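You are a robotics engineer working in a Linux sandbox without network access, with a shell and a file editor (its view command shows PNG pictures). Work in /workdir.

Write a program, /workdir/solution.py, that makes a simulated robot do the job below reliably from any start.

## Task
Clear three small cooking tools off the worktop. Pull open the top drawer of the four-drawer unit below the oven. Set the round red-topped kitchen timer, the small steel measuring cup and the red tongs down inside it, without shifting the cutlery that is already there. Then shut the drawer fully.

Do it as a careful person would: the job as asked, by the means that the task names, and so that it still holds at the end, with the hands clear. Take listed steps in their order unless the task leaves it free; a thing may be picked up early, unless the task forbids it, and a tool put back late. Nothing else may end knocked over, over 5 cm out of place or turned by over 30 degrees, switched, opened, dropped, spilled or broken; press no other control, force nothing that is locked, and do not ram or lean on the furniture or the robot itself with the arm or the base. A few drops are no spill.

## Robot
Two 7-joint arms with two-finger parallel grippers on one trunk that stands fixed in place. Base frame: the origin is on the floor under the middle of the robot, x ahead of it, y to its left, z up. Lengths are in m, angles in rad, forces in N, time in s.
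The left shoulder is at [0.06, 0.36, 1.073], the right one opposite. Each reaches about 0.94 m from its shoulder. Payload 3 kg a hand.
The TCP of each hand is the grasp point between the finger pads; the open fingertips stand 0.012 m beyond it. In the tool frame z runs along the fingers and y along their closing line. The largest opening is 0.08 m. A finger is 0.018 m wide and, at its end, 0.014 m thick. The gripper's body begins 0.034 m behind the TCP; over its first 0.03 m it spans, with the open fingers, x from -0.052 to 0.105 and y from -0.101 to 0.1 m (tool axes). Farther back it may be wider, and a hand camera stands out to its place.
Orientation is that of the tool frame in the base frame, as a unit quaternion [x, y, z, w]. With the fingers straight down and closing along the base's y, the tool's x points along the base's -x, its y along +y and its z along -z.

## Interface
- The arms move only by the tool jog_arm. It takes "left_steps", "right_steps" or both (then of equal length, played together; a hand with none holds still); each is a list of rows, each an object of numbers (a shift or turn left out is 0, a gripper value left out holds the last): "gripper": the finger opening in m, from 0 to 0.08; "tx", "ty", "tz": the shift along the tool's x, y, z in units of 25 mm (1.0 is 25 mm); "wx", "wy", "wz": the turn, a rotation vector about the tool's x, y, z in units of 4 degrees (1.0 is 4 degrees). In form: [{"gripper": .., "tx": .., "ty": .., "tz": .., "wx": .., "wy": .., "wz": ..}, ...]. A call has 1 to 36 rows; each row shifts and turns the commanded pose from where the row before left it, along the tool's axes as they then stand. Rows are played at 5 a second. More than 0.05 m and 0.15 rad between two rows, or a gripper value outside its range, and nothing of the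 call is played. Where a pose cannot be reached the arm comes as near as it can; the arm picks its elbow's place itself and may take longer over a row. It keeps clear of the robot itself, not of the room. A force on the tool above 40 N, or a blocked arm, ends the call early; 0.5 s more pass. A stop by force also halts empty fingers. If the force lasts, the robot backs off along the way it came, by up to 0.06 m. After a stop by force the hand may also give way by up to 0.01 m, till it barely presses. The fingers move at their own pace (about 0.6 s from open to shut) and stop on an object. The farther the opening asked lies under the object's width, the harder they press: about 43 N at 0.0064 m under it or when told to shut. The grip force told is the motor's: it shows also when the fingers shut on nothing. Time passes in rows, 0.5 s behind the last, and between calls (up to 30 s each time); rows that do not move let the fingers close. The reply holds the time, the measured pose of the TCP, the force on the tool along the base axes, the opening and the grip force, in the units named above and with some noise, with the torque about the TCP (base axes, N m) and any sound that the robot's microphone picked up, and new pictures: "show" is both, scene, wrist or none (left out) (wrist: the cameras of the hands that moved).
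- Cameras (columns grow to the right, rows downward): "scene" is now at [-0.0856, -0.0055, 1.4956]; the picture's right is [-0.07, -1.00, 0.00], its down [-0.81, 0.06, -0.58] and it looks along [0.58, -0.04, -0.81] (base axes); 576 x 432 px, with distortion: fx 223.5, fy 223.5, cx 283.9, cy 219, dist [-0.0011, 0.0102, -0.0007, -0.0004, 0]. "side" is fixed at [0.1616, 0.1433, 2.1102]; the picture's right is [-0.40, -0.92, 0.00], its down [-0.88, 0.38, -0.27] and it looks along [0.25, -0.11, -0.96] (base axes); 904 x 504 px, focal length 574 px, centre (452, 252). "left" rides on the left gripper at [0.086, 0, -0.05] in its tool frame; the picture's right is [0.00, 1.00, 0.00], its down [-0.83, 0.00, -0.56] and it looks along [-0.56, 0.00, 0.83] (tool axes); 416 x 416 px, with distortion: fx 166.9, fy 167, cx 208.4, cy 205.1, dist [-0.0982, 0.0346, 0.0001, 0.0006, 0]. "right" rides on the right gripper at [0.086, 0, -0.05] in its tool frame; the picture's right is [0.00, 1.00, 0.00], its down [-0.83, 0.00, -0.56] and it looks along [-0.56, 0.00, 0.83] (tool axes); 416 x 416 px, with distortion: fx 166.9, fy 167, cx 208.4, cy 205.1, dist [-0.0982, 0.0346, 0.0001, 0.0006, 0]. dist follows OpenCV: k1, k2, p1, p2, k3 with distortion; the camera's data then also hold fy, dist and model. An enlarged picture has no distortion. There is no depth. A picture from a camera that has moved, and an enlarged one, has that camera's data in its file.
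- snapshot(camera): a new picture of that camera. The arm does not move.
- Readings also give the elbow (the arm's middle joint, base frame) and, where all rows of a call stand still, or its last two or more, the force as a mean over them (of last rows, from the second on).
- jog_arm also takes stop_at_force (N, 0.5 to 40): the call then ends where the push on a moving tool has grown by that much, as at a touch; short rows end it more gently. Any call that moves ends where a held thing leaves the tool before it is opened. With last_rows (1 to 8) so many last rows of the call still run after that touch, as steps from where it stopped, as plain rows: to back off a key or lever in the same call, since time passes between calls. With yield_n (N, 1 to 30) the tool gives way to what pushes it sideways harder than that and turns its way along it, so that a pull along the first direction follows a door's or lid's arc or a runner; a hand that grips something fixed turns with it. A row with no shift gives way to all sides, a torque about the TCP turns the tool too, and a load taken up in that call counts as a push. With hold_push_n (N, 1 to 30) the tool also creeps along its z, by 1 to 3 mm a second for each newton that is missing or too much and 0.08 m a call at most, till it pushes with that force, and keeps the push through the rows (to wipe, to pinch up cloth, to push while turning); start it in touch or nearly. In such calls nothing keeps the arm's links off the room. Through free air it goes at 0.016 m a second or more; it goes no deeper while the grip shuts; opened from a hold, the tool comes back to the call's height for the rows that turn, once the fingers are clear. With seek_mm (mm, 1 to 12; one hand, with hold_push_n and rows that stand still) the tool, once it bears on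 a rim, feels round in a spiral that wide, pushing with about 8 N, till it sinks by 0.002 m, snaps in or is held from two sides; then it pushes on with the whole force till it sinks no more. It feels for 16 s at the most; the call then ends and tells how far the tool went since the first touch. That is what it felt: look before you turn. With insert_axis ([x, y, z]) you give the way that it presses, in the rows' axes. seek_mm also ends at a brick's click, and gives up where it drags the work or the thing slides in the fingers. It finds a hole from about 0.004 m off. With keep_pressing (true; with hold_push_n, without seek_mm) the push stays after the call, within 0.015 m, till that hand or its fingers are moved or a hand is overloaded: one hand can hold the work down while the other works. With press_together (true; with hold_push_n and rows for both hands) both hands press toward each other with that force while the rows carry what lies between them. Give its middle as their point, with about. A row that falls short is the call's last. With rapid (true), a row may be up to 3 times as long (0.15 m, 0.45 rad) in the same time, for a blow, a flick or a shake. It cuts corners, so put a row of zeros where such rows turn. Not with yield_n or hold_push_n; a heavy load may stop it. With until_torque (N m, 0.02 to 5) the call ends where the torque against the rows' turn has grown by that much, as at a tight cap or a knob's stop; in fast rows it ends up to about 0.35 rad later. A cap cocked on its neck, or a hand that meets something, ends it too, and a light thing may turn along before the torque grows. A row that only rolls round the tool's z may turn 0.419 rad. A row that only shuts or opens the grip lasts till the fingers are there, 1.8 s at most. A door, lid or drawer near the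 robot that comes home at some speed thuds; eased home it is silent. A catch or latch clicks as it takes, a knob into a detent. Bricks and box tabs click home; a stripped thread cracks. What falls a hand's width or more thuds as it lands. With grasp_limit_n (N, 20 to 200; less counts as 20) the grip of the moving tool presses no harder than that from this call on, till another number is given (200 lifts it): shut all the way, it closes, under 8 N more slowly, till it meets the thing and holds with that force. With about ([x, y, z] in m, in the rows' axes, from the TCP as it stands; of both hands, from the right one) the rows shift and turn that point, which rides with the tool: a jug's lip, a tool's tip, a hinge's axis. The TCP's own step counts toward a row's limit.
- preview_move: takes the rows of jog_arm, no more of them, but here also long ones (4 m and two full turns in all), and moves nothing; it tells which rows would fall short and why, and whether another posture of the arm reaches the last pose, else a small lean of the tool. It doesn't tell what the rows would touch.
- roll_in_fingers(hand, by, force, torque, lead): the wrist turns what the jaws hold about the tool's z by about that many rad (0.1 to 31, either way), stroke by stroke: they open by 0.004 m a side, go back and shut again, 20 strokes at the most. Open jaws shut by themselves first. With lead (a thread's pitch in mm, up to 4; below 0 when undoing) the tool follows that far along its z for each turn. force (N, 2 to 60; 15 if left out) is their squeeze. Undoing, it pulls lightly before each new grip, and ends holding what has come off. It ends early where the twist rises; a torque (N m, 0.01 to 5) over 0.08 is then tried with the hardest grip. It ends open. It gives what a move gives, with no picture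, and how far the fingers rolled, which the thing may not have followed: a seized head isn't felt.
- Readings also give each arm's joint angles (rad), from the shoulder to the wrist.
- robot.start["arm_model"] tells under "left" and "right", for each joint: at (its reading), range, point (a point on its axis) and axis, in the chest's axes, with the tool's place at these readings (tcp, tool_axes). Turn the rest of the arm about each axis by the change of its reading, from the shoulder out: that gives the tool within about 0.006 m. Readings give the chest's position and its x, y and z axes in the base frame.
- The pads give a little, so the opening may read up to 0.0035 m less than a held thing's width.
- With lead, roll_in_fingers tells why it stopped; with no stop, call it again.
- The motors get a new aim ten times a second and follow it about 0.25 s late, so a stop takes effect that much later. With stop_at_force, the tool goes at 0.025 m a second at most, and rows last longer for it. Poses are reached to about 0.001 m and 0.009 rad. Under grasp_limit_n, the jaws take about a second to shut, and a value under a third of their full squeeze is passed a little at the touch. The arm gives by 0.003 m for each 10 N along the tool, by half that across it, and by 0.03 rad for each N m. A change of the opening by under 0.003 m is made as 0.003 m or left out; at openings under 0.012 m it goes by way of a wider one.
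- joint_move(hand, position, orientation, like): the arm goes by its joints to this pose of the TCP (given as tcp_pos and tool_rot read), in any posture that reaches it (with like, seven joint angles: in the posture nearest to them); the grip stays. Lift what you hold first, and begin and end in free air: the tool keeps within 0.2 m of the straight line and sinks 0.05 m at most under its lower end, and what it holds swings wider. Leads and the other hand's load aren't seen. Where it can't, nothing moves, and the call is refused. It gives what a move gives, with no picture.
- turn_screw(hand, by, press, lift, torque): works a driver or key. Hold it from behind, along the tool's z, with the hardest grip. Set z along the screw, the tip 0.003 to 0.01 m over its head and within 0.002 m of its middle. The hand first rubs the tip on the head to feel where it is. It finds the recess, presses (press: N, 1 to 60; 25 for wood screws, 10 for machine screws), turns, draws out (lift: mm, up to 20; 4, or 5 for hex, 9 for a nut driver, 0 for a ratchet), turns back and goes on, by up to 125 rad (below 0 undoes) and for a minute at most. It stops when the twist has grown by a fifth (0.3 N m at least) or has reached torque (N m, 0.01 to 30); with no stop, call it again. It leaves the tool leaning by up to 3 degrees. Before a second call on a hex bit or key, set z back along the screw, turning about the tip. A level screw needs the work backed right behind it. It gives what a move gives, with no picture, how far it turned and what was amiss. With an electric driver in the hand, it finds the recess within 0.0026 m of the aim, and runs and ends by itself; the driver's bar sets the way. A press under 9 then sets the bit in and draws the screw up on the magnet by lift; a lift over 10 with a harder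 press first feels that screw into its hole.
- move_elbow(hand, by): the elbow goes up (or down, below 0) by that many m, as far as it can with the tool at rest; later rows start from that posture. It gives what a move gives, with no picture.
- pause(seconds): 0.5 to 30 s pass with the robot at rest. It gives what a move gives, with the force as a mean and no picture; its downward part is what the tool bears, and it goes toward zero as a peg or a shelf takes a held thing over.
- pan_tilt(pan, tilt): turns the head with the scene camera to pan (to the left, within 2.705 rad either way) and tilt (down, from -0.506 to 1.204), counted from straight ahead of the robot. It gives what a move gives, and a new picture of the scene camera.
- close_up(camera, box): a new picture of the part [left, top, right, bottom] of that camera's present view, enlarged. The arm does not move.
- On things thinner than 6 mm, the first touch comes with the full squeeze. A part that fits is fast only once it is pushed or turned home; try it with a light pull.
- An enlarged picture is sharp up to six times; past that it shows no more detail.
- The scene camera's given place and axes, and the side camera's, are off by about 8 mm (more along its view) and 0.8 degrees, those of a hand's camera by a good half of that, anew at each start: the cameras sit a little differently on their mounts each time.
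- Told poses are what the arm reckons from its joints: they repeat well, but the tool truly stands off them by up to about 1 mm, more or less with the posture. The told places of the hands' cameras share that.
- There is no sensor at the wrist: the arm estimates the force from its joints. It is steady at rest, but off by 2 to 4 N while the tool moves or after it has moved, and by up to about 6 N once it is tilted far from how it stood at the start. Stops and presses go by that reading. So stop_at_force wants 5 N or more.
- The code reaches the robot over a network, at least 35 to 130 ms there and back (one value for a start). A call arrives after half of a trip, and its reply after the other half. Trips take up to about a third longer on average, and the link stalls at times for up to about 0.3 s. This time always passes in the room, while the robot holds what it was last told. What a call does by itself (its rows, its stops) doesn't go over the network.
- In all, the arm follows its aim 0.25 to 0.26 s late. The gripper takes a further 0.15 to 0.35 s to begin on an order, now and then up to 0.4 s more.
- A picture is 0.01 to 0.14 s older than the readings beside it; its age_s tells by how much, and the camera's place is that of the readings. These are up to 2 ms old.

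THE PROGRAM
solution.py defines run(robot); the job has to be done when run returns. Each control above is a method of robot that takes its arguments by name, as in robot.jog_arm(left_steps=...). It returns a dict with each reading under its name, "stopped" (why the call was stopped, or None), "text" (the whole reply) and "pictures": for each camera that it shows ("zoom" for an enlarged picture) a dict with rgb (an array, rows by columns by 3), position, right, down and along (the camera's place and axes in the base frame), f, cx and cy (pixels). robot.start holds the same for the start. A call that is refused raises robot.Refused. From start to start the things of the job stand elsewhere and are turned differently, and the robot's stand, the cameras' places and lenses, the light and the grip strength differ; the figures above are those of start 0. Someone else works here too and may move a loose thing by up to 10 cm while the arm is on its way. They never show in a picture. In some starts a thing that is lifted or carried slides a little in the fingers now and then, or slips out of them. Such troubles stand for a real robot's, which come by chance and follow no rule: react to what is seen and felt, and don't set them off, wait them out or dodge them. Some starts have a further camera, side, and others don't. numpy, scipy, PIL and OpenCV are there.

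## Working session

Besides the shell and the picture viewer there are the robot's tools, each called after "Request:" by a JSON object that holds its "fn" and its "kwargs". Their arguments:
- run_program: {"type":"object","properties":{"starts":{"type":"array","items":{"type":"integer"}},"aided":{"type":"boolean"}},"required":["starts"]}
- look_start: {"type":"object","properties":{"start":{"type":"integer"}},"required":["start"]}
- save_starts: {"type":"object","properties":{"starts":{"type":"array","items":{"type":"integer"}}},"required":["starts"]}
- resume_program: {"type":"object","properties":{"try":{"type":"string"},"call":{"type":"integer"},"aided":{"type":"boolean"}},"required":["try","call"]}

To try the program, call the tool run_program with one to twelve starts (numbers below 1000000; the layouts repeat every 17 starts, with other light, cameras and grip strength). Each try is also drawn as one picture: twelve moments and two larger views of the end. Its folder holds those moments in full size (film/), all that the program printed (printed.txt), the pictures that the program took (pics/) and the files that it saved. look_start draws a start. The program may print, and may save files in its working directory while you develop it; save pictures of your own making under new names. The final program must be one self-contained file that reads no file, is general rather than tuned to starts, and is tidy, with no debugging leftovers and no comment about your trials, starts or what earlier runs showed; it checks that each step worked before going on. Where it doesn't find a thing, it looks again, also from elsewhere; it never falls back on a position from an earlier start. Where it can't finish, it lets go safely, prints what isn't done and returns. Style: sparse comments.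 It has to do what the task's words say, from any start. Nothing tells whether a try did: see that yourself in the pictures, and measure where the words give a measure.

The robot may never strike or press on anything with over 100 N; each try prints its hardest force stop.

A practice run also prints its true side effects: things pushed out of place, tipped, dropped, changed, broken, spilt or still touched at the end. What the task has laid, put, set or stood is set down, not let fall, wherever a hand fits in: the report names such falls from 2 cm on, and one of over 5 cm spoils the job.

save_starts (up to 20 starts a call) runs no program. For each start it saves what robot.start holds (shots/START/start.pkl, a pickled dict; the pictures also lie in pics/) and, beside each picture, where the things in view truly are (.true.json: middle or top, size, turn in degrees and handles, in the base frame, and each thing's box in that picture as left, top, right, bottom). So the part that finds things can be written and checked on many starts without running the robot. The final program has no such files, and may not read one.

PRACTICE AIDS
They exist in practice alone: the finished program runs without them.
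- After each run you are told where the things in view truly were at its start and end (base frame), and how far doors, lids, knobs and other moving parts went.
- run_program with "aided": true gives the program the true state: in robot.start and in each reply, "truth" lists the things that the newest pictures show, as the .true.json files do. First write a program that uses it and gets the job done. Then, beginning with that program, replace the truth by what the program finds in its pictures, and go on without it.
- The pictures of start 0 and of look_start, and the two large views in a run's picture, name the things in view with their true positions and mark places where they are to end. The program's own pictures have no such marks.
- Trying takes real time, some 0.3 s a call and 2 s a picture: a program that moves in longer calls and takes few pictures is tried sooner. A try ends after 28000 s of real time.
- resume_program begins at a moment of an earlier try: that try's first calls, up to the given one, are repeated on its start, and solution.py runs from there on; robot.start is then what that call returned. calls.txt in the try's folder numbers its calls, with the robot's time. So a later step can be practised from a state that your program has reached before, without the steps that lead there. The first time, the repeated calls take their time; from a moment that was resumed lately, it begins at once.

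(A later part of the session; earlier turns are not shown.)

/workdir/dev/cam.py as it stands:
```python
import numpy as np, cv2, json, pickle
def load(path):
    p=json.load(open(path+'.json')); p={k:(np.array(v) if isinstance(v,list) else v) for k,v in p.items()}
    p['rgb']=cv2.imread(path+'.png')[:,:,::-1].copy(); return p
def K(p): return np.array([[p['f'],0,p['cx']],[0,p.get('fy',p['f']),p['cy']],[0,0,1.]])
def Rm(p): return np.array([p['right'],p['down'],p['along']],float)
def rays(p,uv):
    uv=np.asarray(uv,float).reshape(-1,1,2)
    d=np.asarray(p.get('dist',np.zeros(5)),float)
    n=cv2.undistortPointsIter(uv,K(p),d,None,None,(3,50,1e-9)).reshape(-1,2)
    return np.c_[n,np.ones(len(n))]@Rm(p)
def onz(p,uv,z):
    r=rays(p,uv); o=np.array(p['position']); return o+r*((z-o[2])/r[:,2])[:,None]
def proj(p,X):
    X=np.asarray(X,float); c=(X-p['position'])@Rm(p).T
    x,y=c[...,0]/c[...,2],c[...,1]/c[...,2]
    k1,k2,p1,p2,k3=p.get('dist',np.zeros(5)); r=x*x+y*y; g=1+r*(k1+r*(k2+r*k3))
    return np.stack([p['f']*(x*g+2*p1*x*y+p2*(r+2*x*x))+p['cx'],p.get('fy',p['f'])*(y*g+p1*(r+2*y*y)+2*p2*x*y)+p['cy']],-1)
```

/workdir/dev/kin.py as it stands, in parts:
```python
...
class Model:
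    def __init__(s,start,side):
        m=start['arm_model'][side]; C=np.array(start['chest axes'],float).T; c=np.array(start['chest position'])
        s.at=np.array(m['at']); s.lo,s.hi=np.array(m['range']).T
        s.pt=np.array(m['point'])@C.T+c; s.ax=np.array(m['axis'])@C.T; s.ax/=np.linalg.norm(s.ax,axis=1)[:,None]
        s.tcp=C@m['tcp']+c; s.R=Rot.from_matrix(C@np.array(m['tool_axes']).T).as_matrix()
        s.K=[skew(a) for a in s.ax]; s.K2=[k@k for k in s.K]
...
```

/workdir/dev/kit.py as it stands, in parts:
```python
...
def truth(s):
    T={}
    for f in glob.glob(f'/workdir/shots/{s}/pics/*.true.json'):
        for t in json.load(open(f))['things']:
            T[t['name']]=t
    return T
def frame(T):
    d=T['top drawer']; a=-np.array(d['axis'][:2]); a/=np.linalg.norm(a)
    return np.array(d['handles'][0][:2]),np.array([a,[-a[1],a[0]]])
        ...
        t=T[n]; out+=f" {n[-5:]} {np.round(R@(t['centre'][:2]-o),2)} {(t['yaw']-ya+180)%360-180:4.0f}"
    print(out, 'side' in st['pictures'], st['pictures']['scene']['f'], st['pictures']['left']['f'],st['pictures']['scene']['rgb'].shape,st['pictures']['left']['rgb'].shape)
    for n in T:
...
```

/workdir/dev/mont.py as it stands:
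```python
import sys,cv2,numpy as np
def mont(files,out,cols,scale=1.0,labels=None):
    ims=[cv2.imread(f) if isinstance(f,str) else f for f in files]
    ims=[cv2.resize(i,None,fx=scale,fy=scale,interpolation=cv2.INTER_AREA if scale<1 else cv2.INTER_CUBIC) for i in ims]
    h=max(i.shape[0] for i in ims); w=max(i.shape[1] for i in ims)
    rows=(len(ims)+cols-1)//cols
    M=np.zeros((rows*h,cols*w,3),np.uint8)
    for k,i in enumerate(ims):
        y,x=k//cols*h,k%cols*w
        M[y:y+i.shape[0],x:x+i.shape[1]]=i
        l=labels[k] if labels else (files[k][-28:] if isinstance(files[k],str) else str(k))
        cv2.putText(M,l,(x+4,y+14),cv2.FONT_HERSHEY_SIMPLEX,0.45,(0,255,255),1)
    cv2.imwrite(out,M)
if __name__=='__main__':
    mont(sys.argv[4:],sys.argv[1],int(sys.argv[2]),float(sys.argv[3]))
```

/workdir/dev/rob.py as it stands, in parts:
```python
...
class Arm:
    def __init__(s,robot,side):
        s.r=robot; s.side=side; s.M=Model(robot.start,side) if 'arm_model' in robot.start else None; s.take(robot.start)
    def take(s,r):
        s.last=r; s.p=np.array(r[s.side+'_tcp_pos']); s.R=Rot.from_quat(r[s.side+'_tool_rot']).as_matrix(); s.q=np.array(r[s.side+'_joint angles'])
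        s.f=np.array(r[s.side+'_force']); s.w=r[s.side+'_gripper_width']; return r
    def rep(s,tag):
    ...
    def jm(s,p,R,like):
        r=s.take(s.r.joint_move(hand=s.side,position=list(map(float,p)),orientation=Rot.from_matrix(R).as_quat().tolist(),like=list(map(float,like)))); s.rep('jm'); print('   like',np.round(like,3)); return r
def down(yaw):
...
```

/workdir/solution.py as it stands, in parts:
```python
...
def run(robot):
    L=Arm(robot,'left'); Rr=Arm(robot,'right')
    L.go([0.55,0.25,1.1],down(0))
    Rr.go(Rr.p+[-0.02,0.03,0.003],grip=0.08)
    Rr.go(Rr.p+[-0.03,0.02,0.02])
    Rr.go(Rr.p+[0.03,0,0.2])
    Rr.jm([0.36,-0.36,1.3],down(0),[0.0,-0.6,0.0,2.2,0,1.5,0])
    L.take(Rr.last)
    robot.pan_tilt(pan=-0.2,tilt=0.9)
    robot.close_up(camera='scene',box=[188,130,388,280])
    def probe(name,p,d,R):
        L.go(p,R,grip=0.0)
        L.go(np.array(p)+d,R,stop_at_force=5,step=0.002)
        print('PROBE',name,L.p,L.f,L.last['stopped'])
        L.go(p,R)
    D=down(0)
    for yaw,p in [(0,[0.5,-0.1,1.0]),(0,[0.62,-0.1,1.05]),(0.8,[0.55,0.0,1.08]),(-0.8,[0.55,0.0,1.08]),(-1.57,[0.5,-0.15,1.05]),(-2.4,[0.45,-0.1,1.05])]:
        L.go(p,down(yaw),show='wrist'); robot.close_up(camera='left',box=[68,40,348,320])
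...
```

View /workdir/dev/m1.png

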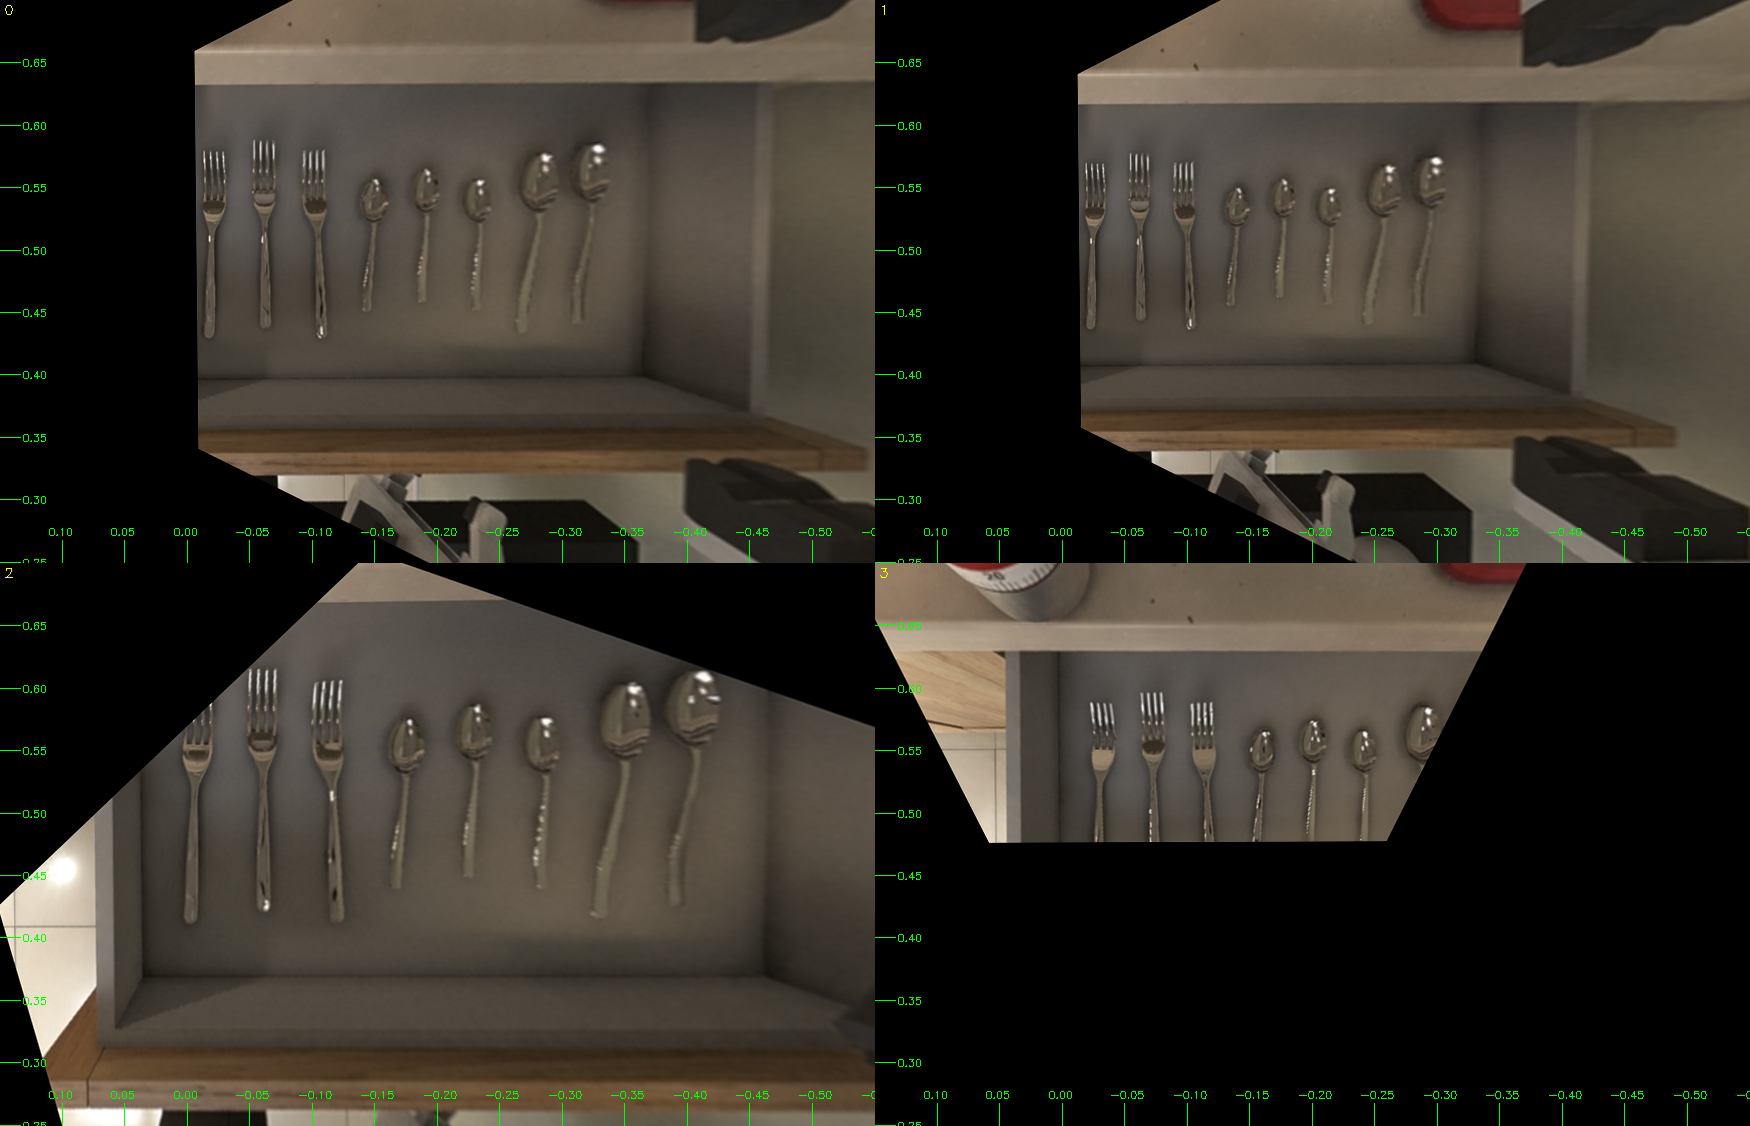

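```bash
cd /workdir/dev; cat > t2.py <<'E'
from cam import *
from mont import mont
ims=[]
for s in range(0,16):
    p=load(f'../shots/{s}/pics/000_left'); im=p['rgb'][235:315,90:330,::-1].copy()
    ims.append(im)
mont(ims,'m1.png',4,2.0)
E
python3 t2.py
```

```text
(no output)
```

View /workdir/dev/m1.png

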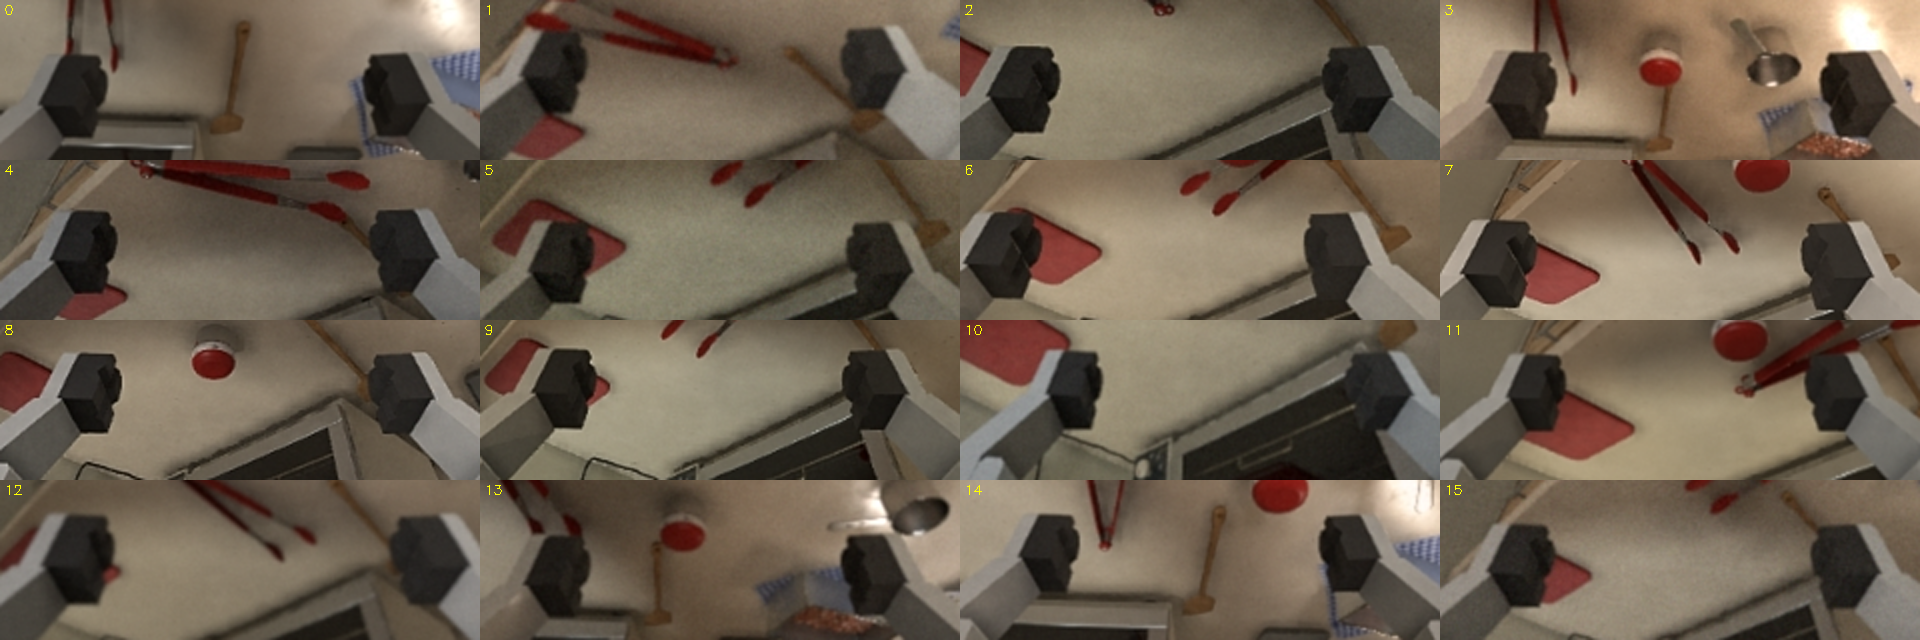

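```bash
cd /workdir/dev; cat > t3.py <<'E'
from cam import *; from kit import *
from mont import mont
def plane(p,o,R,kind,val,a0,a1,b0,b1,res):
    A,B=np.meshgrid(np.arange(a1,a0,-res),np.arange(b1,b0,-res),indexing='ij')
    K_=np.stack([A*0+val,B,A],-1) if kind=='x' else np.stack([A,B,A*0+val],-1)
    P=K_.copy(); P[...,:2]=K_[...,:2]@R+o
    uv=proj(p,P).astype(np.float32); uv[(P-p['position'])@p['along']<0.02]=-9
    im=cv2.remap(p['rgb'],uv[...,0],uv[...,1],cv2.INTER_CUBIC)[:,:,::-1].copy()
    st=0.05 if res<0.0015 else 0.1
    for v in np.arange(np.ceil(a0/st)*st,a1,st):
        r=int((a1-v)/res); cv2.line(im,(0,r),(14,r),(0,255,0)); cv2.putText(im,'%.2f'%v,(16,r+4),0,0.35,(0,255,0))
    for v in np.arange(np.ceil(b0/st)*st,b1,st):
        r=int((b1-v)/res); h=im.shape[0]; cv2.line(im,(r,h-14),(r,h),(0,255,0)); cv2.putText(im,'%.2f'%v,(r-14,h-18),0,0.35,(0,255,0))
    return im
if __name__=='__main__':
    o,R=frame(truth(0)); p=load('../runs/003_start0/pics/001_zoom')
    ims=[plane(p,o,R,'x',0,0.3,0.95,-0.4,0.4,0.001),plane(p,o,R,'x',0.038,0.3,0.95,-0.4,0.4,0.001)]
    for s in [13,1]:
        o,R=frame(truth(s)); ims.append(plane(load(f'../shots/{s}/pics/000_side'),o,R,'z',0.91,-0.1,0.7,-0.4,1.2,0.002))
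    mont(ims,'m1.png',2)
E
python3 t3.py
```

```text
(no output)
```

View /workdir/dev/m1.png

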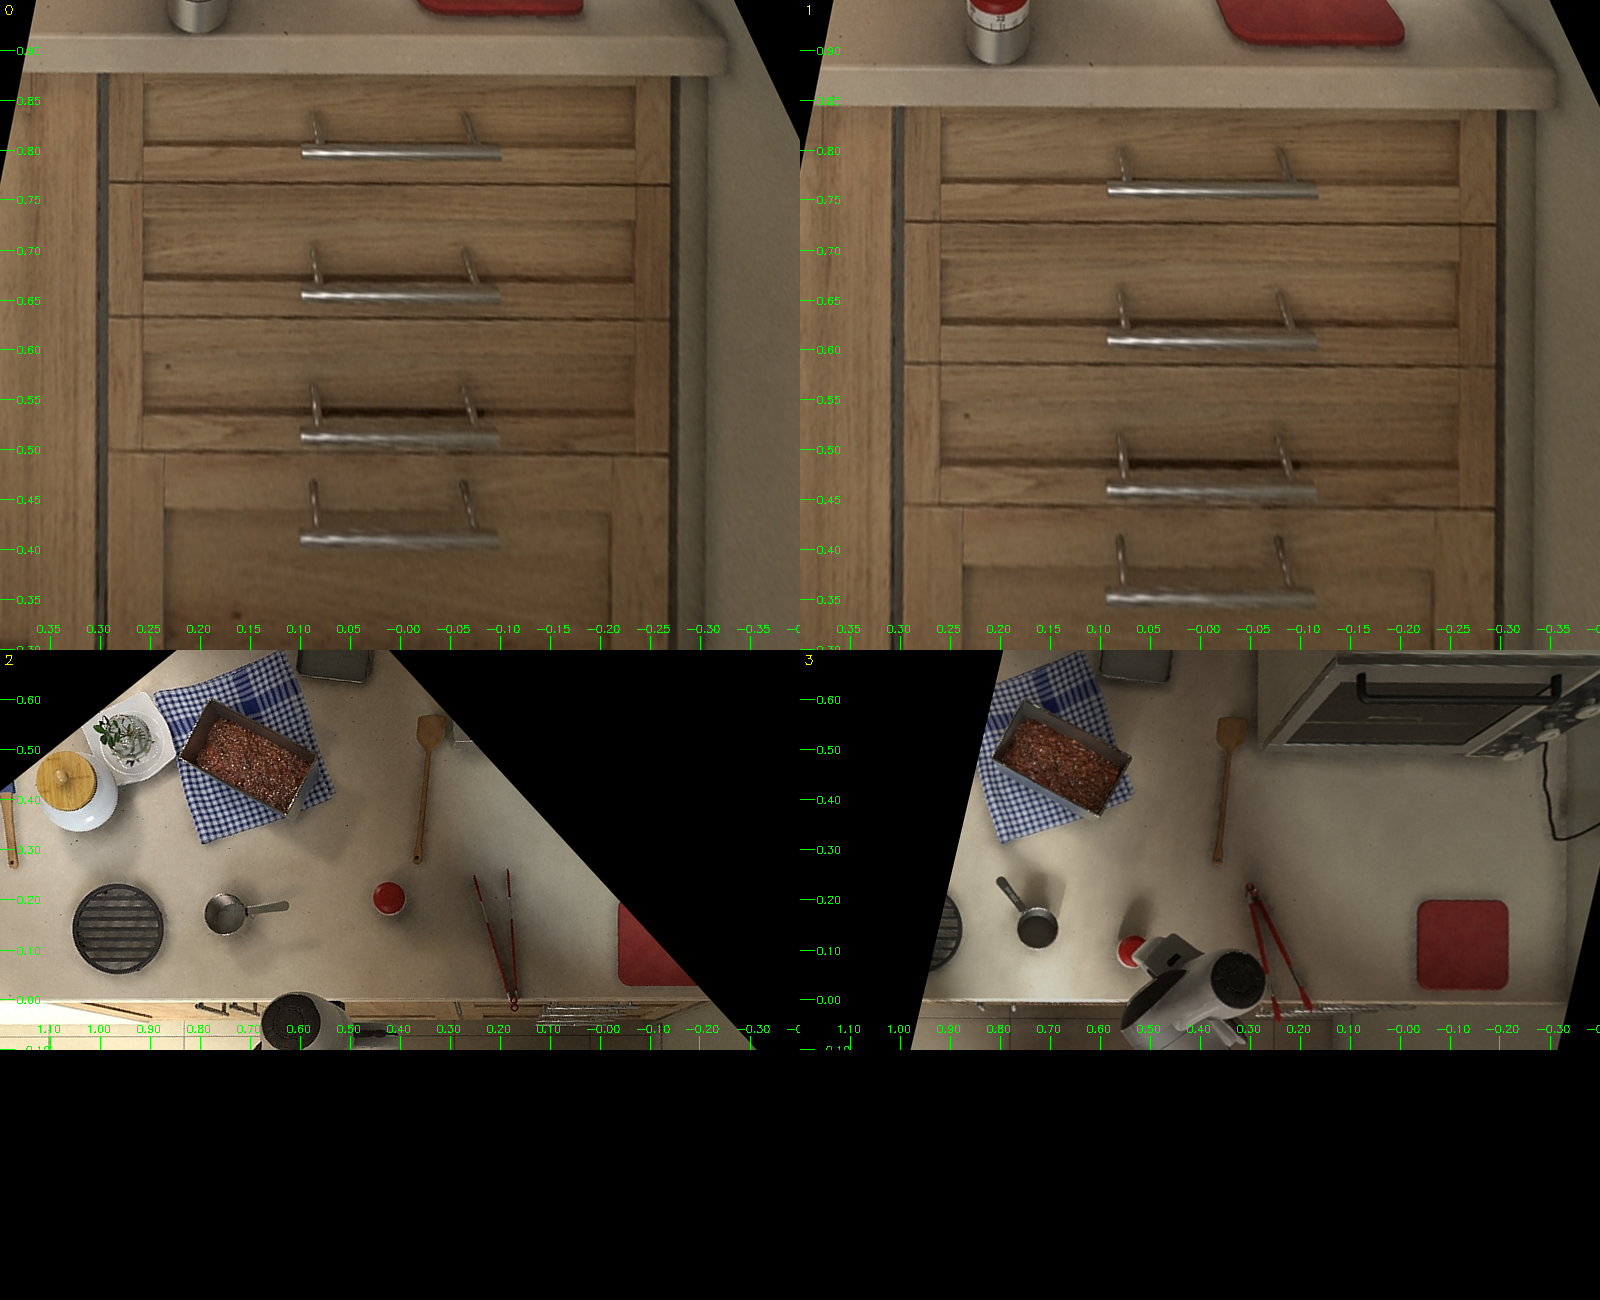

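```bash
mkdir -p /workdir/dev/parts; cd /workdir/dev/parts; cat > 1_geometry.py <<'E'
"""Put the kitchen timer, the measuring cup and the tongs into the top drawer and shut it.

Places are given in the kitchen frame, which is found from pictures: its origin is on the floor
under the middle of the shut drawer's handle, x runs into the counter, y to the left and z up.
"""
import itertools
from dataclasses import dataclass

import cv2
import numpy as np
from scipy.spatial.transform import Rotation

# Sizes of the furniture; the drawer's x values hold for the shut drawer.
TOP, UNDER, EDGE = 0.91, 0.874, 0.004
BAR_HEIGHTS, BAR_HALF = (0.797, 0.655, 0.512, 0.410), 0.099
FACE, PANEL_BACK, PANEL_HALF, PANEL_FOOT, PANEL_TOP = 0.038, 0.058, 0.297, 0.727, 0.868
FLOOR, RIM, INNER_FRONT, INNER_BACK, INNER_HALF = 0.76, 0.837, 0.073, 0.552, 0.254
AJAR, TRAVEL = 0.18, 0.475
CUTLERY_TOP = FLOOR + 0.022


class Trouble(Exception):
    """A step did not work."""


def pose(x=0.0, y=0.0, z=0.0, yaw=0.0, pitch=0.0, roll=0.0):
    values = np.stack(np.broadcast_arrays(x, y, z, yaw, pitch, roll), -1).astype(float)
    flat = values.reshape(-1, 6)
    out = np.tile(np.eye(4), (len(flat), 1, 1))
    out[:, :3, :3] = Rotation.from_euler("ZYX", flat[:, 3:]).as_matrix()
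    out[:, :3, 3] = flat[:, :3]
    return out.reshape(values.shape[:-1] + (4, 4))


def tool(x, y, z, heading, lean=0.0, roll=0.0):
    """Fingers down, camera looking along the heading; a lean swings the fingers that way."""
    return pose(x, y, z, heading, -np.asarray(lean), roll) @ np.diag([-1.0, 1.0, -1.0, 1.0])


def shifted(poses, x=0.0, y=0.0, z=0.0):
    out = np.array(poses)
    out[..., :3, 3] += np.stack(np.broadcast_arrays(x, y, z), -1)
    return out


def backed(poses, by):
    return poses @ pose(z=-by)


def apply(poses, points):
    return points @ np.swapaxes(poses[..., :3, :3], -1, -2) + poses[..., None, :3, 3]


def heading(poses):
    return np.arctan2(-poses[..., 0, 1], poses[..., 1, 1])


def turn_between(a, b):
    return Rotation.from_matrix(a[:3, :3].T @ b[:3, :3]).as_rotvec()


def distance(a, b):
    return np.linalg.norm(a[..., :3, 3] - b[..., :3, 3], axis=-1)


def grid(*axes):
    return np.stack(np.meshgrid(*axes, indexing="ij")).reshape(len(axes), -1)


def spread(half, step):
    count = round(half / step)
    return np.arange(-count, count + 1) * step


def between(waypoints, step, turn):
    """The poses after the first waypoint, along straight lines through the others."""
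    out = []
    for a, b in zip(waypoints, waypoints[1:]):
        spin = turn_between(a, b)
        count = int(np.ceil(max(distance(a, b) / step, np.linalg.norm(spin) / turn, 1)))
        for share in np.arange(1, count + 1) / count:
            at = a + (b - a) * share
            at[:3, :3] = a[:3, :3] @ Rotation.from_rotvec(spin * share).as_matrix()
            out.append(at)
    return np.array(out)


# A solid is a row (x0, x1, y0, y1, z0, z1, r): an upright box whose outline is widened by r.
def box(x0, x1, y0, y1, z0, z1, r=0.0):
    return np.array([[x0, x1, y0, y1, z0, z1, r]])


def gap(points, solids, radii=0.0):
    """The least distance from each set of points (or balls) to the solids; below 0 inside."""
    least = np.full(points.shape[:-2], 1.0)
    x, y, z = np.moveaxis(points, -1, 0).astype(np.float32, order="C")
    for x0, x1, y0, y1, z0, z1, r in np.asarray(solids, np.float32):
        flat = outside(np.maximum(x0 - x, x - x1), np.maximum(y0 - y, y - y1)) - r
        full = outside(flat, np.maximum(z0 - z, z - z1))
        least = np.minimum(least, (full - radii).min(-1))
    return least


def outside(a, b):
    return np.sqrt(np.maximum(a, 0) ** 2 + np.maximum(b, 0) ** 2) + np.minimum(np.maximum(a, b), 0)


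WORKTOP = box(EDGE, 0.8, -0.4, 2.5, UNDER, TOP)
SURROUNDINGS = np.vstack([
    box(-2.0, 1.0, -1.0, -0.33, 0.0, 2.5),               # wall
    box(FACE, 0.8, 0.27, 2.5, 0.0, UNDER),               # cupboards
    box(-0.01, 0.8, 0.6, 2.5, 0.0, UNDER),               # their handles
    box(FACE, 0.8, -0.4, 0.3, 0.0, PANEL_FOOT),          # lower drawers
    box(-0.008, 0.8, -0.11, 0.11, 0.0, 0.663),           # their handles
    box(0.44, 0.9, -0.22, 0.3, TOP, 1.28),               # oven
    box(0.35, 0.9, 0.55, 2.5, TOP, 1.0),                 # things along the back of the worktop
    box(0.32, 0.9, 0.92, 2.5, TOP, 1.1),
])
ROBOT_TABLE = box(-0.19, 0.17, -0.49, 0.49, 0.69, 0.74)  # base frame
ROBOT_COLUMNS = np.vstack([box(0.06, 0.06, y, y, 0.74, 1.14, 0.085) for y in (-0.36, 0.36)])


def drawer_solids(opened):
    front, back = INNER_FRONT - opened, INNER_BACK - opened
    return np.vstack([
        box(FACE - opened, PANEL_BACK - opened, -PANEL_HALF, PANEL_HALF, PANEL_FOOT, PANEL_TOP),
        box(PANEL_BACK - opened, front, -0.27, 0.27, PANEL_FOOT, RIM),
        box(front, back, INNER_HALF, 0.272, PANEL_FOOT, RIM),
        box(front, back, -0.272, -INNER_HALF, PANEL_FOOT, RIM),
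        box(back, back + 0.1, -0.27, 0.27, PANEL_FOOT, RIM),
    ])


def bar_solid(opened):
    return box(-opened, -opened, -BAR_HALF, BAR_HALF, BAR_HEIGHTS[0] - 0.007, BAR_HEIGHTS[0] + 0.007, 0.007)


def box_edges(x0, x1, y0, y1, z0, z1, step=0.018):
    axes = [np.linspace(a, b, int(np.ceil((b - a) / step)) + 1) for a, b in ((x0, x1), (y0, y1), (z0, z1))]
    points = grid(*axes).T
    on_face = np.isclose(points, [x0, y0, z0]) | np.isclose(points, [x1, y1, z1])
    return points[on_face.sum(1) >= 2]


PALM = np.vstack([
    box_edges(-0.026, 0.026, -0.101, 0.101, -0.15, -0.034),
    box_edges(-0.053, 0.04, -0.055, 0.055, -0.15, -0.034),
    box_edges(0.06, 0.105, -0.022, 0.022, -0.085, -0.034),
])
FINGER = np.vstack([box_edges(-0.009, 0.009, 0.0, 0.014, -0.006, 0.012, 0.009),
                    box_edges(-0.01, 0.01, 0.003, 0.027, -0.034, -0.02)])


def finger_points(width):
    one = FINGER + np.multiply.outer(np.asarray(width), [[0.0, 0.5, 0.0]])
    return np.concatenate([one, one * [1, -1, 1]], -2)


def hand_gap(poses, width, solids):
    return np.minimum(gap(apply(poses, PALM), solids), gap(apply(poses, finger_points(width)), solids))
E
cat > 3_arm.py <<'E'


class Rig:
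    """The robot with its newest readings and the kitchen frame's pose in the base frame."""

    def __init__(self, robot):
        self.robot = robot
        self.state = dict(robot.start)
        self.frame = np.eye(4)

    @property
    def base(self):
        return np.linalg.inv(self.frame)

    def call(self, name, **arguments):
        try:
            reply = getattr(self.robot, name)(**arguments)
        except self.robot.Refused as refusal:
            raise Trouble(f"{name} was refused: {refusal}") from refusal
        self.state.update(reply)
        return reply

    def zoom(self, camera, whole, points):
        """An enlarged picture that just holds the points; whole is the camera's full view."""
        pixels = whole.project(points)
        height, width = whole.rgb.shape[:2]
        pixels = pixels[(pixels > -1e5).all(1)]
        if not len(pixels):
            return whole
        low = np.clip(pixels.min(0), 0, [width - 70, height - 70])
        high = np.clip(pixels.max(0), low + 70, [width, height])
        reply = self.call("close_up", camera=camera, box=[int(v) for v in (*low, *high)])
        return Picture(reply["pictures"]["zoom"], self, whole.mount)


class Arm:
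    REST = np.array([0.0, -0.65, 0.0, 2.15, 0.0, 1.64, 0.0])
    REACH = 0.719  # shoulder to wrist

    def __init__(self, rig, side):
        self.rig, self.side = rig, side
        self.mount = np.eye(4)
        start = rig.robot.start
        model = start["arm_model"][side]
        chest = np.array(start["chest axes"], float).T
        self.zero = np.array(model["at"])
        self.low, self.high = np.array(model["range"]).T
        self.points = np.array(model["point"]) @ chest.T + start["chest position"]
        axes = np.array(model["axis"]) @ chest.T
        self.axes = axes / np.linalg.norm(axes, axis=1, keepdims=True)
        self.tip = pose(*(chest @ model["tcp"] + start["chest position"]))
        self.tip[:3, :3] = Rotation.from_matrix(chest @ np.array(model["tool_axes"]).T).as_matrix()

    def reading(self, name):
        return np.array(self.rig.state[f"{self.side}_{name}"])

    @property
    def joints(self):
        return self.reading("joint angles")

    @property
    def width(self):
        return float(self.reading("gripper_width"))

    @property
    def at(self):
        told = pose(*self.reading("tcp_pos"))
        told[:3, :3] = Rotation.from_quat(self.reading("tool_rot")).as_matrix()
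        return self.rig.base @ told

    @property
    def shoulder(self):
        return apply(self.rig.base, self.points[1:2])[0]

    def forward(self, joints):
        """Tool poses, and a point on and the direction of each joint's axis."""
        total = np.tile(self.rig.base, joints.shape[:-1] + (1, 1))
        points, axes = [], []
        for i, (point, axis) in enumerate(zip(self.points, self.axes)):
            points.append(total[..., :3, :3] @ point + total[..., :3, 3])
            axes.append(total[..., :3, :3] @ axis)
            angle = (joints[..., i] - self.zero[i])[..., None, None]
            cross = np.cross(np.eye(3), axis)
            total[..., :3, :3] = total[..., :3, :3] @ (
                np.eye(3) + np.sin(angle) * cross + (1 - np.cos(angle)) * (cross @ cross))
            total[..., :3, 3] = points[-1] - total[..., :3, :3] @ point
        return total @ self.tip, np.stack(points, -2), np.stack(axes, -2)

    def solve(self, poses, joints, rounds=12, upright=0.0):
        """Joint angles for many poses from nearby ones, and whether each pose is met."""
        joints = np.array(joints, float)
        for _ in range(rounds):
            now, points, axes = self.forward(joints)
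            spin = Rotation.from_matrix(poses[..., :3, :3] @ np.swapaxes(now[:, :3, :3], 1, 2)).as_rotvec()
            error = np.hstack([poses[..., :3, 3] - now[:, :3, 3], 0.25 * spin])
            rates = np.concatenate([np.cross(axes, now[:, None, :3, 3] - points), 0.25 * axes], 2)
            inverse = rates @ np.linalg.inv(np.swapaxes(rates, 1, 2) @ rates + 1e-4 * np.eye(6))
            drift = -0.05 * ((2 * joints - self.low - self.high) / (self.high - self.low)) ** 9
            drift[:, 2] -= upright * joints[:, 2]
            rest = error - np.einsum("nj,njk->nk", drift, rates)
            change = drift + np.einsum("njk,nk->nj", inverse, rest)
            change *= np.minimum(1, 0.35 / (np.abs(change).max(1, keepdims=True) + 1e-9))
            joints = np.clip(joints + change, self.low + 0.03, self.high - 0.03)
        return joints, np.linalg.norm(error, axis=1) < 0.001

    def slack(self, joints):
        """How far the postures are from a joint limit and from the stretched arm, in rad."""
        limits = np.minimum(joints - self.low, self.high - joints).min(-1)
        return np.minimum(limits, joints[..., 3] - 0.4)

    def postures(self, poses, wrists=(0.0,)):
        """The elbow-up posture with the most slack for each pose; the slack is -1 without one."""
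        towards = apply(self.rig.frame, poses[:, :3, 3]) - self.points[0]
        best, most = np.tile(self.REST, (len(poses), 1)), np.full(len(poses), -1.0)
        for wrist, roll in itertools.product(wrists, (-2.2, 0.6)):
            seeds = np.tile([0.0, 0.4, 0.0, 1.8, wrist, 1.2, roll], (len(poses), 1))
            seeds[:, 0] = np.arctan2(towards[:, 1], towards[:, 0]) * np.sign(self.axes[0, 2])
            joints, _ = self.solve(poses, seeds, 22, upright=0.15)
            joints, met = self.solve(poses, joints, 8)
            slack = np.where(met & (np.abs(joints[:, 2]) < 1.2), self.slack(joints), -1.0)
            best[slack > most] = joints[slack > most]
            most = np.maximum(most, slack)
        return best, most

    def spare_reach(self, poses):
        """What is left of the arm's length with the tool at these poses."""
        offset = poses[..., :3, 3] - 0.207 * poses[..., :3, 2] - self.shoulder
        along = (offset * poses[..., :3, 2]).sum(-1)
        across = np.sqrt(np.maximum((offset ** 2).sum(-1) - along ** 2, 0))
        return self.REACH - np.hypot(along, across - 0.088)

    def link_gap(self, joints, solids):
        """The least distance from the links above the hand to the solids and to the robot's table."""
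        now, points, axes = self.forward(joints)
        shoulder, bend, elbow, wrist = (points[..., i, :] for i in (1, 2, 3, 4))
        balls = [(shoulder + share * (bend - shoulder), 0.075) for share in (0.3, 0.55, 0.8, 1.0)]
        balls += [(elbow + share * (wrist - elbow), 0.09 - 0.03 * share) for share in (0.2, 0.4, 0.6, 0.8, 1.0)]
        for sign in (-1, 1):
            balls.append((elbow + sign * 0.055 * axes[..., 3, :], 0.075))
            balls += [(wrist + share * (elbow - wrist) + sign * 0.075 * axes[..., 5, :], 0.055) for share in (0, 0.25)]
        balls += [(now[..., :3, 3] - back * now[..., :3, 2], 0.055) for back in (0.16, 0.2, 0.24)]
        centres, radii = np.stack([c for c, _ in balls], -2), np.array([r for _, r in balls])
        return np.minimum(gap(centres, solids, radii), gap(apply(self.rig.frame, centres), ROBOT_TABLE, radii))

    def free(self, joints, solids, width=0.08):
        """The least distance from the whole arm to the solids and to the robot's own stand."""
        poses = self.forward(joints)[0]
        own = hand_gap(self.rig.frame @ poses, width, np.vstack([ROBOT_TABLE, ROBOT_COLUMNS])) - 0.02
        return np.minimum(np.minimum(hand_gap(poses, width, solids), own), self.link_gap(joints, solids))

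    def follow(self, joints, paths):
        """The postures along many paths of poses at once, and each path's least slack."""
        out, slack = [], self.slack(joints)
        for poses in np.swapaxes(paths, 0, 1):
            joints, met = self.solve(poses, joints, 7)
            slack = np.minimum(slack, np.where(met, self.slack(joints), -1.0))
            out.append(joints)
        return np.stack(out, 1), slack

    def rows(self, poses):
        out = []
        for a, b in zip([self.at, *poses], poses):
            shift = a[:3, :3].T @ (b[:3, 3] - a[:3, 3]) / 0.025
            spin = np.degrees(turn_between(a, b)) / 4
            out.append(dict(zip(("tx", "ty", "tz", "wx", "wy", "wz"), map(float, (*shift, *spin)))))
        return out

    def jog(self, *waypoints, step=0.025, turn=0.1, **options):
        """Go along straight lines; True if a stop ended the move early."""
        poses = between([self.at, *waypoints], step, turn)
        for first in range(0, len(poses), 36):
            rows = self.rows(poses[first:first + 36])
            if self.rig.call("jog_arm", **{f"{self.side}_steps": rows}, **options)["stopped"]:
                return True
        return False

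    def move(self, *waypoints, **options):
        """Go along straight lines through free air and make sure of arriving."""
        for path in (waypoints, waypoints[-1:]):
            if self.jog(*path, **options):
                raise Trouble(f"the {self.side} hand was stopped: {self.rig.state['stopped']}")
            miss = max(distance(self.at, path[-1]), 0.1 * np.linalg.norm(turn_between(self.at, path[-1])))
            if not 0.002 < miss < 0.02:
                break
        if miss > 0.005:
            raise Trouble(f"the {self.side} hand fell short by {miss:.3f} m")

    def grip(self, width):
        self.rig.call("jog_arm", **{f"{self.side}_steps": [{"gripper": float(width)}]})
        return self.width

    def swing(self, goal):
        """Go straight in joint space, in pieces short enough to leave the robot no detours."""
        start = self.joints
        count = int(np.ceil(np.abs(goal - start).max() / 0.9)) if np.abs(goal - start).max() > 0.02 else 0
        for joints in np.linspace(start, goal, count + 1)[1:]:
            target = self.rig.frame @ self.forward(joints)[0]
            reply = self.rig.call("joint_move", hand=self.side, position=target[:3, 3].tolist(), like=joints.tolist(),
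                                  orientation=Rotation.from_matrix(target[:3, :3]).as_quat().tolist())
            if reply["stopped"]:
                raise Trouble(f"the {self.side} arm was stopped: {reply['stopped']}")

    def route(self, start, goal, solids):
        """Postures to pass on a clear way from start to goal, or None."""
        needed = min(0.04, self.free(np.array([start, goal]), solids).min() - 0.004)
        random = np.random.default_rng(0)
        blends = random.dirichlet([1.0, 1.0, 0.6], 120) @ [start, goal, self.REST]
        vias = np.clip(blends + random.normal(0, 0.2, blends.shape), self.low + 0.1, self.high - 0.1)
        vias = vias[np.argsort(np.linalg.norm(vias - start, axis=1) + np.linalg.norm(vias - goal, axis=1))]
        for way in [[goal]] + [[via, goal] for via in vias]:
            passed = np.vstack([np.linspace(a, b, 25) for a, b in zip([start, *way], way)])
            if self.free(passed, solids).min() >= needed:
                return way
        return None

    def travel(self, goal, solids):
        way = self.route(self.joints, goal, solids)
        if way is None:
            raise Trouble(f"no clear way for the {self.side} arm")
        for joints in way:
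            self.swing(joints)

    def snapshot(self):
        return Picture(self.rig.call("snapshot", camera=self.side)["pictures"][self.side], self.rig, self.mount)

    def picture(self, points):
        return self.rig.zoom(self.side, self.snapshot(), points)
E
cat > 2_vision.py <<'E'


class Picture:
    """A camera's picture; mount corrects the camera's told pose, in the camera's own axes."""

    def __init__(self, data, rig, mount=np.eye(4)):
        self.rig, self.mount = rig, mount
        self.rgb = np.asarray(data["rgb"], np.float32)
        self.told = pose(*data["position"])
        self.told[:3, :3] = np.array([data["right"], data["down"], data["along"]]).T
        self.focal = np.array([data["f"], data.get("fy", data["f"])])
        self.centre = np.array([data["cx"], data["cy"]])
        self.dist = data.get("dist", np.zeros(5))

    @property
    def place(self):
        return self.rig.base @ self.told @ self.mount

    def pixels(self, local):
        depth = local[..., 2]
        x, y = local[..., 0] / np.maximum(depth, 1e-3), local[..., 1] / np.maximum(depth, 1e-3)
        k1, k2, p1, p2, k3 = self.dist
        r2 = x * x + y * y
        gain = 1 + r2 * (k1 + r2 * (k2 + r2 * k3))
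        bent = np.stack([x * gain + 2 * p1 * x * y + p2 * (r2 + 2 * x * x),
                         y * gain + 2 * p2 * x * y + p1 * (r2 + 2 * y * y)], -1)
        return np.where(((depth > 0.02) & (r2 < 9))[..., None], bent * self.focal + self.centre, -1e6)

    def project(self, points):
        return self.pixels(apply(np.linalg.inv(self.place), points))

    def sample(self, image, points):
        """The image's values at a 2-d array of points in space; nan outside the picture."""
        return look_up(image, self.project(points))

    def warmth(self):
        """High on wood and low on steel and stone; a colour cast only adds a constant."""
        soft = cv2.GaussianBlur(self.rgb, (0, 0), 0.7) + 8
        return np.log(soft[..., 0] / soft[..., 2])

    def brightness(self):
        return np.log(cv2.GaussianBlur(self.rgb.mean(2), (0, 0), 0.7) + 8)


def look_up(image, pixels):
    pixels = np.clip(pixels, -99, 9999).astype(np.float32)
    return cv2.remap(image, pixels[..., 0], pixels[..., 1], cv2.INTER_LINEAR,
                     borderMode=cv2.BORDER_CONSTANT, borderValue=(np.nan,) * 3)


def contrast(picture, image, pairs, poses, cap):
    """For each pose of a model, how much higher the image is at the first point of its pairs."""
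    scores = []
    for some in np.array_split(poses, len(poses) // 1000 + 1):
        values = picture.sample(image, apply(some, pairs.reshape(-1, 3)))
        scores.append(np.nan_to_num(np.tanh((values[:, 0::2] - values[:, 1::2]) / cap)).mean(1))
    return np.concatenate(scores)


def edge_pairs(ys, offsets):
    """Points on the wood just under the worktop's front edge, and on that edge."""
    return np.array([[[EDGE + d, y, UNDER - d * 0], [EDGE, y, UNDER + d]] for y in ys for d in offsets]) \
        if False else np.array([[[EDGE - d, y, UNDER - d], [EDGE + d, y, UNDER + d]] for y in ys for d in offsets])


def bar_pairs():
    """Points on the wood round the four handles, and on the handles."""
    pairs = []
    for z in BAR_HEIGHTS:
        for y, side in itertools.product(np.linspace(-0.09, 0.09, 9), (-1, 1)):
            pairs.append([[side * 0.01, y, z + side * 0.01], [0, y, z]])
        for d, side in itertools.product((0.004, 0.008, 0.014, 0.022), (-1, 1)):
            pairs.append([[0, side * (BAR_HALF + d), z], [0, side * (BAR_HALF - d), z]])
    return np.array(pairs)


def find_counter(picture):
    """A pose on the worktop's front edge with x into the counter, and how well it shows."""
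    turns, ranges = grid(np.radians(spread(100, 2)), np.arange(0.25, 1.05, 0.01))
    poses = pose(yaw=turns) @ pose(x=ranges)
    scores = contrast(picture, picture.warmth(), edge_pairs(spread(1.2, 0.04), (0.008, 0.02)), poses, 0.3)
    return poses[scores.argmax()], scores.max()


def find_unit(picture, edge):
    """The drawer unit's pose along the edge, and how well its four handles show."""
    image = picture.warmth()
    x, y, turn = grid(spread(0.03, 0.005), spread(1.0, 0.01), np.radians(spread(2, 1)))
    best = None
    for poses in (pose(yaw=turn) @ pose(x, y), pose(*grid(spread(0.012, 0.002), spread(0.02, 0.002), [0],
                                                         np.radians(spread(1.5, 0.5))))):
        poses = (edge if best is None else best) @ poses
        bars = contrast(picture, image, bar_pairs(), poses, 0.2)
        scores = bars + 0.3 * contrast(picture, image, edge_pairs(spread(0.3, 0.02), (0.006, 0.012)), poses, 0.3)
        best = poses[scores.argmax()]
    return best, bars[scores.argmax()]
E
cd ..; cat > build.sh <<'E'
#!/bin/bash
cd /workdir/dev; cat parts/[0-9]*.py > sol.py
E
chmod +x build.sh; python3 - <<'E'
import re
p='/workdir/dev/parts/2_vision.py'; s=open(p).read()
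s=s.replace('''np.array([[[EDGE + d, y, UNDER - d * 0], [EDGE, y, UNDER + d]] for y in ys for d in offsets]) \\
        if False else ''','')
open(p,'w').write(s)
E
./build.sh; cat > t4.py <<'E'
from sol import *; import kit,pickle,time
class FakeRobot:
    class Refused(Exception): pass
    def __init__(s,n): s.start=pickle.load(open(f'/workdir/shots/{n}/start.pkl','rb'))
def true_frame(n):
    o,R=kit.frame(kit.truth(n%17)); return pose(o[0],o[1],0,np.arctan2(R[0,1],R[0,0]))
def err(F,n):
    E=np.linalg.inv(true_frame(n))@F; return np.round([E[0,3]*1000,E[1,3]*1000,np.degrees(heading(E))],1)
if __name__=='__main__':
  for n in range(34):
    rig=Rig(FakeRobot(n)); p=Picture(rig.state['pictures']['scene'],rig); t=time.time()
    e,s=find_counter(p); u,s2=find_unit(p,e)
    print(n,err(e,n),round(s,2),err(u,n),round(s2,2),round(time.time()-t,1))
  a=Arm(rig,'left'); print(a.forward(a.REST)[0].round(3), len(PALM), len(FINGER))
E
python3 t4.py
```

```text
0 [  3. 215.  -0.] 0.4 [1.7 2.9 0. ] 0.68 1.5
1 [-17.2 655.1  -1. ] 0.31 [-23.4  15.1  -0.5] 0.6 1.4
2 [  3.2 672.9   1. ] 0.29 [ 17.2 -15.    1. ] 0.59 1.1
3 [  3. 215.  -0.] 0.43 [ 9.2 -3.1 -0. ] 0.84 0.8
4 [340.8 312.8  -9. ] 0.22 [385.6 555.2  -5.5] 0.11 0.9
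5 [ -6.7 525.4   1. ] 0.3 [-6.7  9.4  1. ] 0.77 1.3
6 [306.9 213.5  -7. ] 0.26 [332.3 331.7  -4. ] 0.13 1.2
7 [  3.5 574.9   1. ] 0.27 [18.7 -6.9  1. ] 0.67 1.2
8 [ 12.6 404.1  -1. ] 0.26 [14.2 28.   0.5] 0.81 1.3
9 [  2.8 654.7  -1. ] 0.33 [-0.3 16.7 -0. ] 0.72 1.2
10 [-17.5 472.4   1. ] 0.28 [-11.2   0.5   0.5] 0.61 1.1
11 [ -7.2 524.5   1. ] 0.25 [ 2.8 16.5 -0. ] 0.72 1.2
12 [ 13.3 454.3  -1. ] 0.3 [ 8.3  8.3 -0.5] 0.72 1.1
13 [-17.5 291.2   2. ] 0.35 [-12.6  11.2   1. ] 0.75 1.1
14 [-27. 215.  -0.] 0.37 [-22.  -1.  -0.] 0.75 1.1
15 [  2.8 674.6   1. ] 0.32 [6.2 4.3 1. ] 0.59 1.1
16 [  3.3 504.   -1. ] 0.29 [-1.7  2.  -0. ] 0.59 1.1
17 [ 13. 215.  -0.] 0.38 [13.  7. -1.] 0.85 1.1
18 [ -7.2 674.5   1. ] 0.28 [14.3 16.7  1.5] 0.66 1.1
19 [ -6.8 656.7  -1. ] 0.35 [-13.   12.7  -0. ] 0.65 1.1
20 [ -7. 215.  -0.] 0.43 [-5.7  4.9 -0.5] 0.75 0.9
21 [-17.4 475.    1. ] 0.27 [-4.2  5.2  0.5] 0.67 0.9
22 [ 13.3 525.8   1. ] 0.31 [ 25.2 -14.1   1.5] 0.7 1.3
23 [332.5 180.1  -9. ] 0.22 [345.  338.7 -12.5] 0.17 1.3
24 [  3.5 555.   -1. ] 0.26 [-0.8 19.  -1. ] 0.55 1.3
25 [  2.6 404.3  -1. ] 0.31 [ 5.5 -1.9 -1. ] 0.81 1.3
26 [  2.8 654.7  -1. ] 0.32 [-2.2  0.7 -0. ] 0.67 1.0
27 [-17.5 472.4   1. ] 0.32 [-12.5  18.4   1.5] 0.58 0.8
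28 [ -7.2 524.5   1. ] 0.27 [-3.4 18.5 -0. ] 0.77 0.9
29 [  3.3 476.1   1. ] 0.24 [ 9.5  4.1 -0. ] 0.62 0.8
30 [  3. 265.  -0.] 0.39 [ 5. 15. -0.] 0.8 0.9
31 [-17. 215.  -0.] 0.46 [-15.6   6.9  -0.5] 0.74 0.9
32 [-27.2 674.1   1. ] 0.33 [-13.6   8.2   1. ] 0.67 1.0
33 [ -6.7 504.1  -1. ] 0.27 [-15.   26.2  -1.5] 0.63 1.1
[[-1.    -0.     0.002  0.4  ]
 [-0.     1.     0.     0.36 ]
 [-0.002  0.    -1.     1.277]
 [ 0.     0.     0.     1.   ]] 192 40
```

```bash
cd /workdir/dev; cat > t5.py <<'E'
from cam import *
from mont import mont
ims=[]
for s in [8,25]:
  for u0 in (105,262):
    p=load(f'../shots/{s}/pics/000_left'); im=(255*(p['rgb'][243:303,u0:u0+55,::-1]/255.)**0.6).astype(np.uint8)
    im=cv2.resize(im,None,fx=9,fy=9,interpolation=cv2.INTER_CUBIC)
    for u in range((u0+4)//5*5,u0+55,5):
        x=int((u-u0+0.5)*9); cv2.putText(im,str(u),(x-10,535),0,0.35,(0,255,0))
        for v in range(245,303,5):
            y=int((v-243+0.5)*9); cv2.circle(im,(x,y),1,(0,255,0)); cv2.putText(im,str(v),(0,y+3),0,0.35,(0,255,0))
    ims.append(im)
mont(ims,'m1.png',4)
E
python3 t5.py
```

```text
(no output)
```

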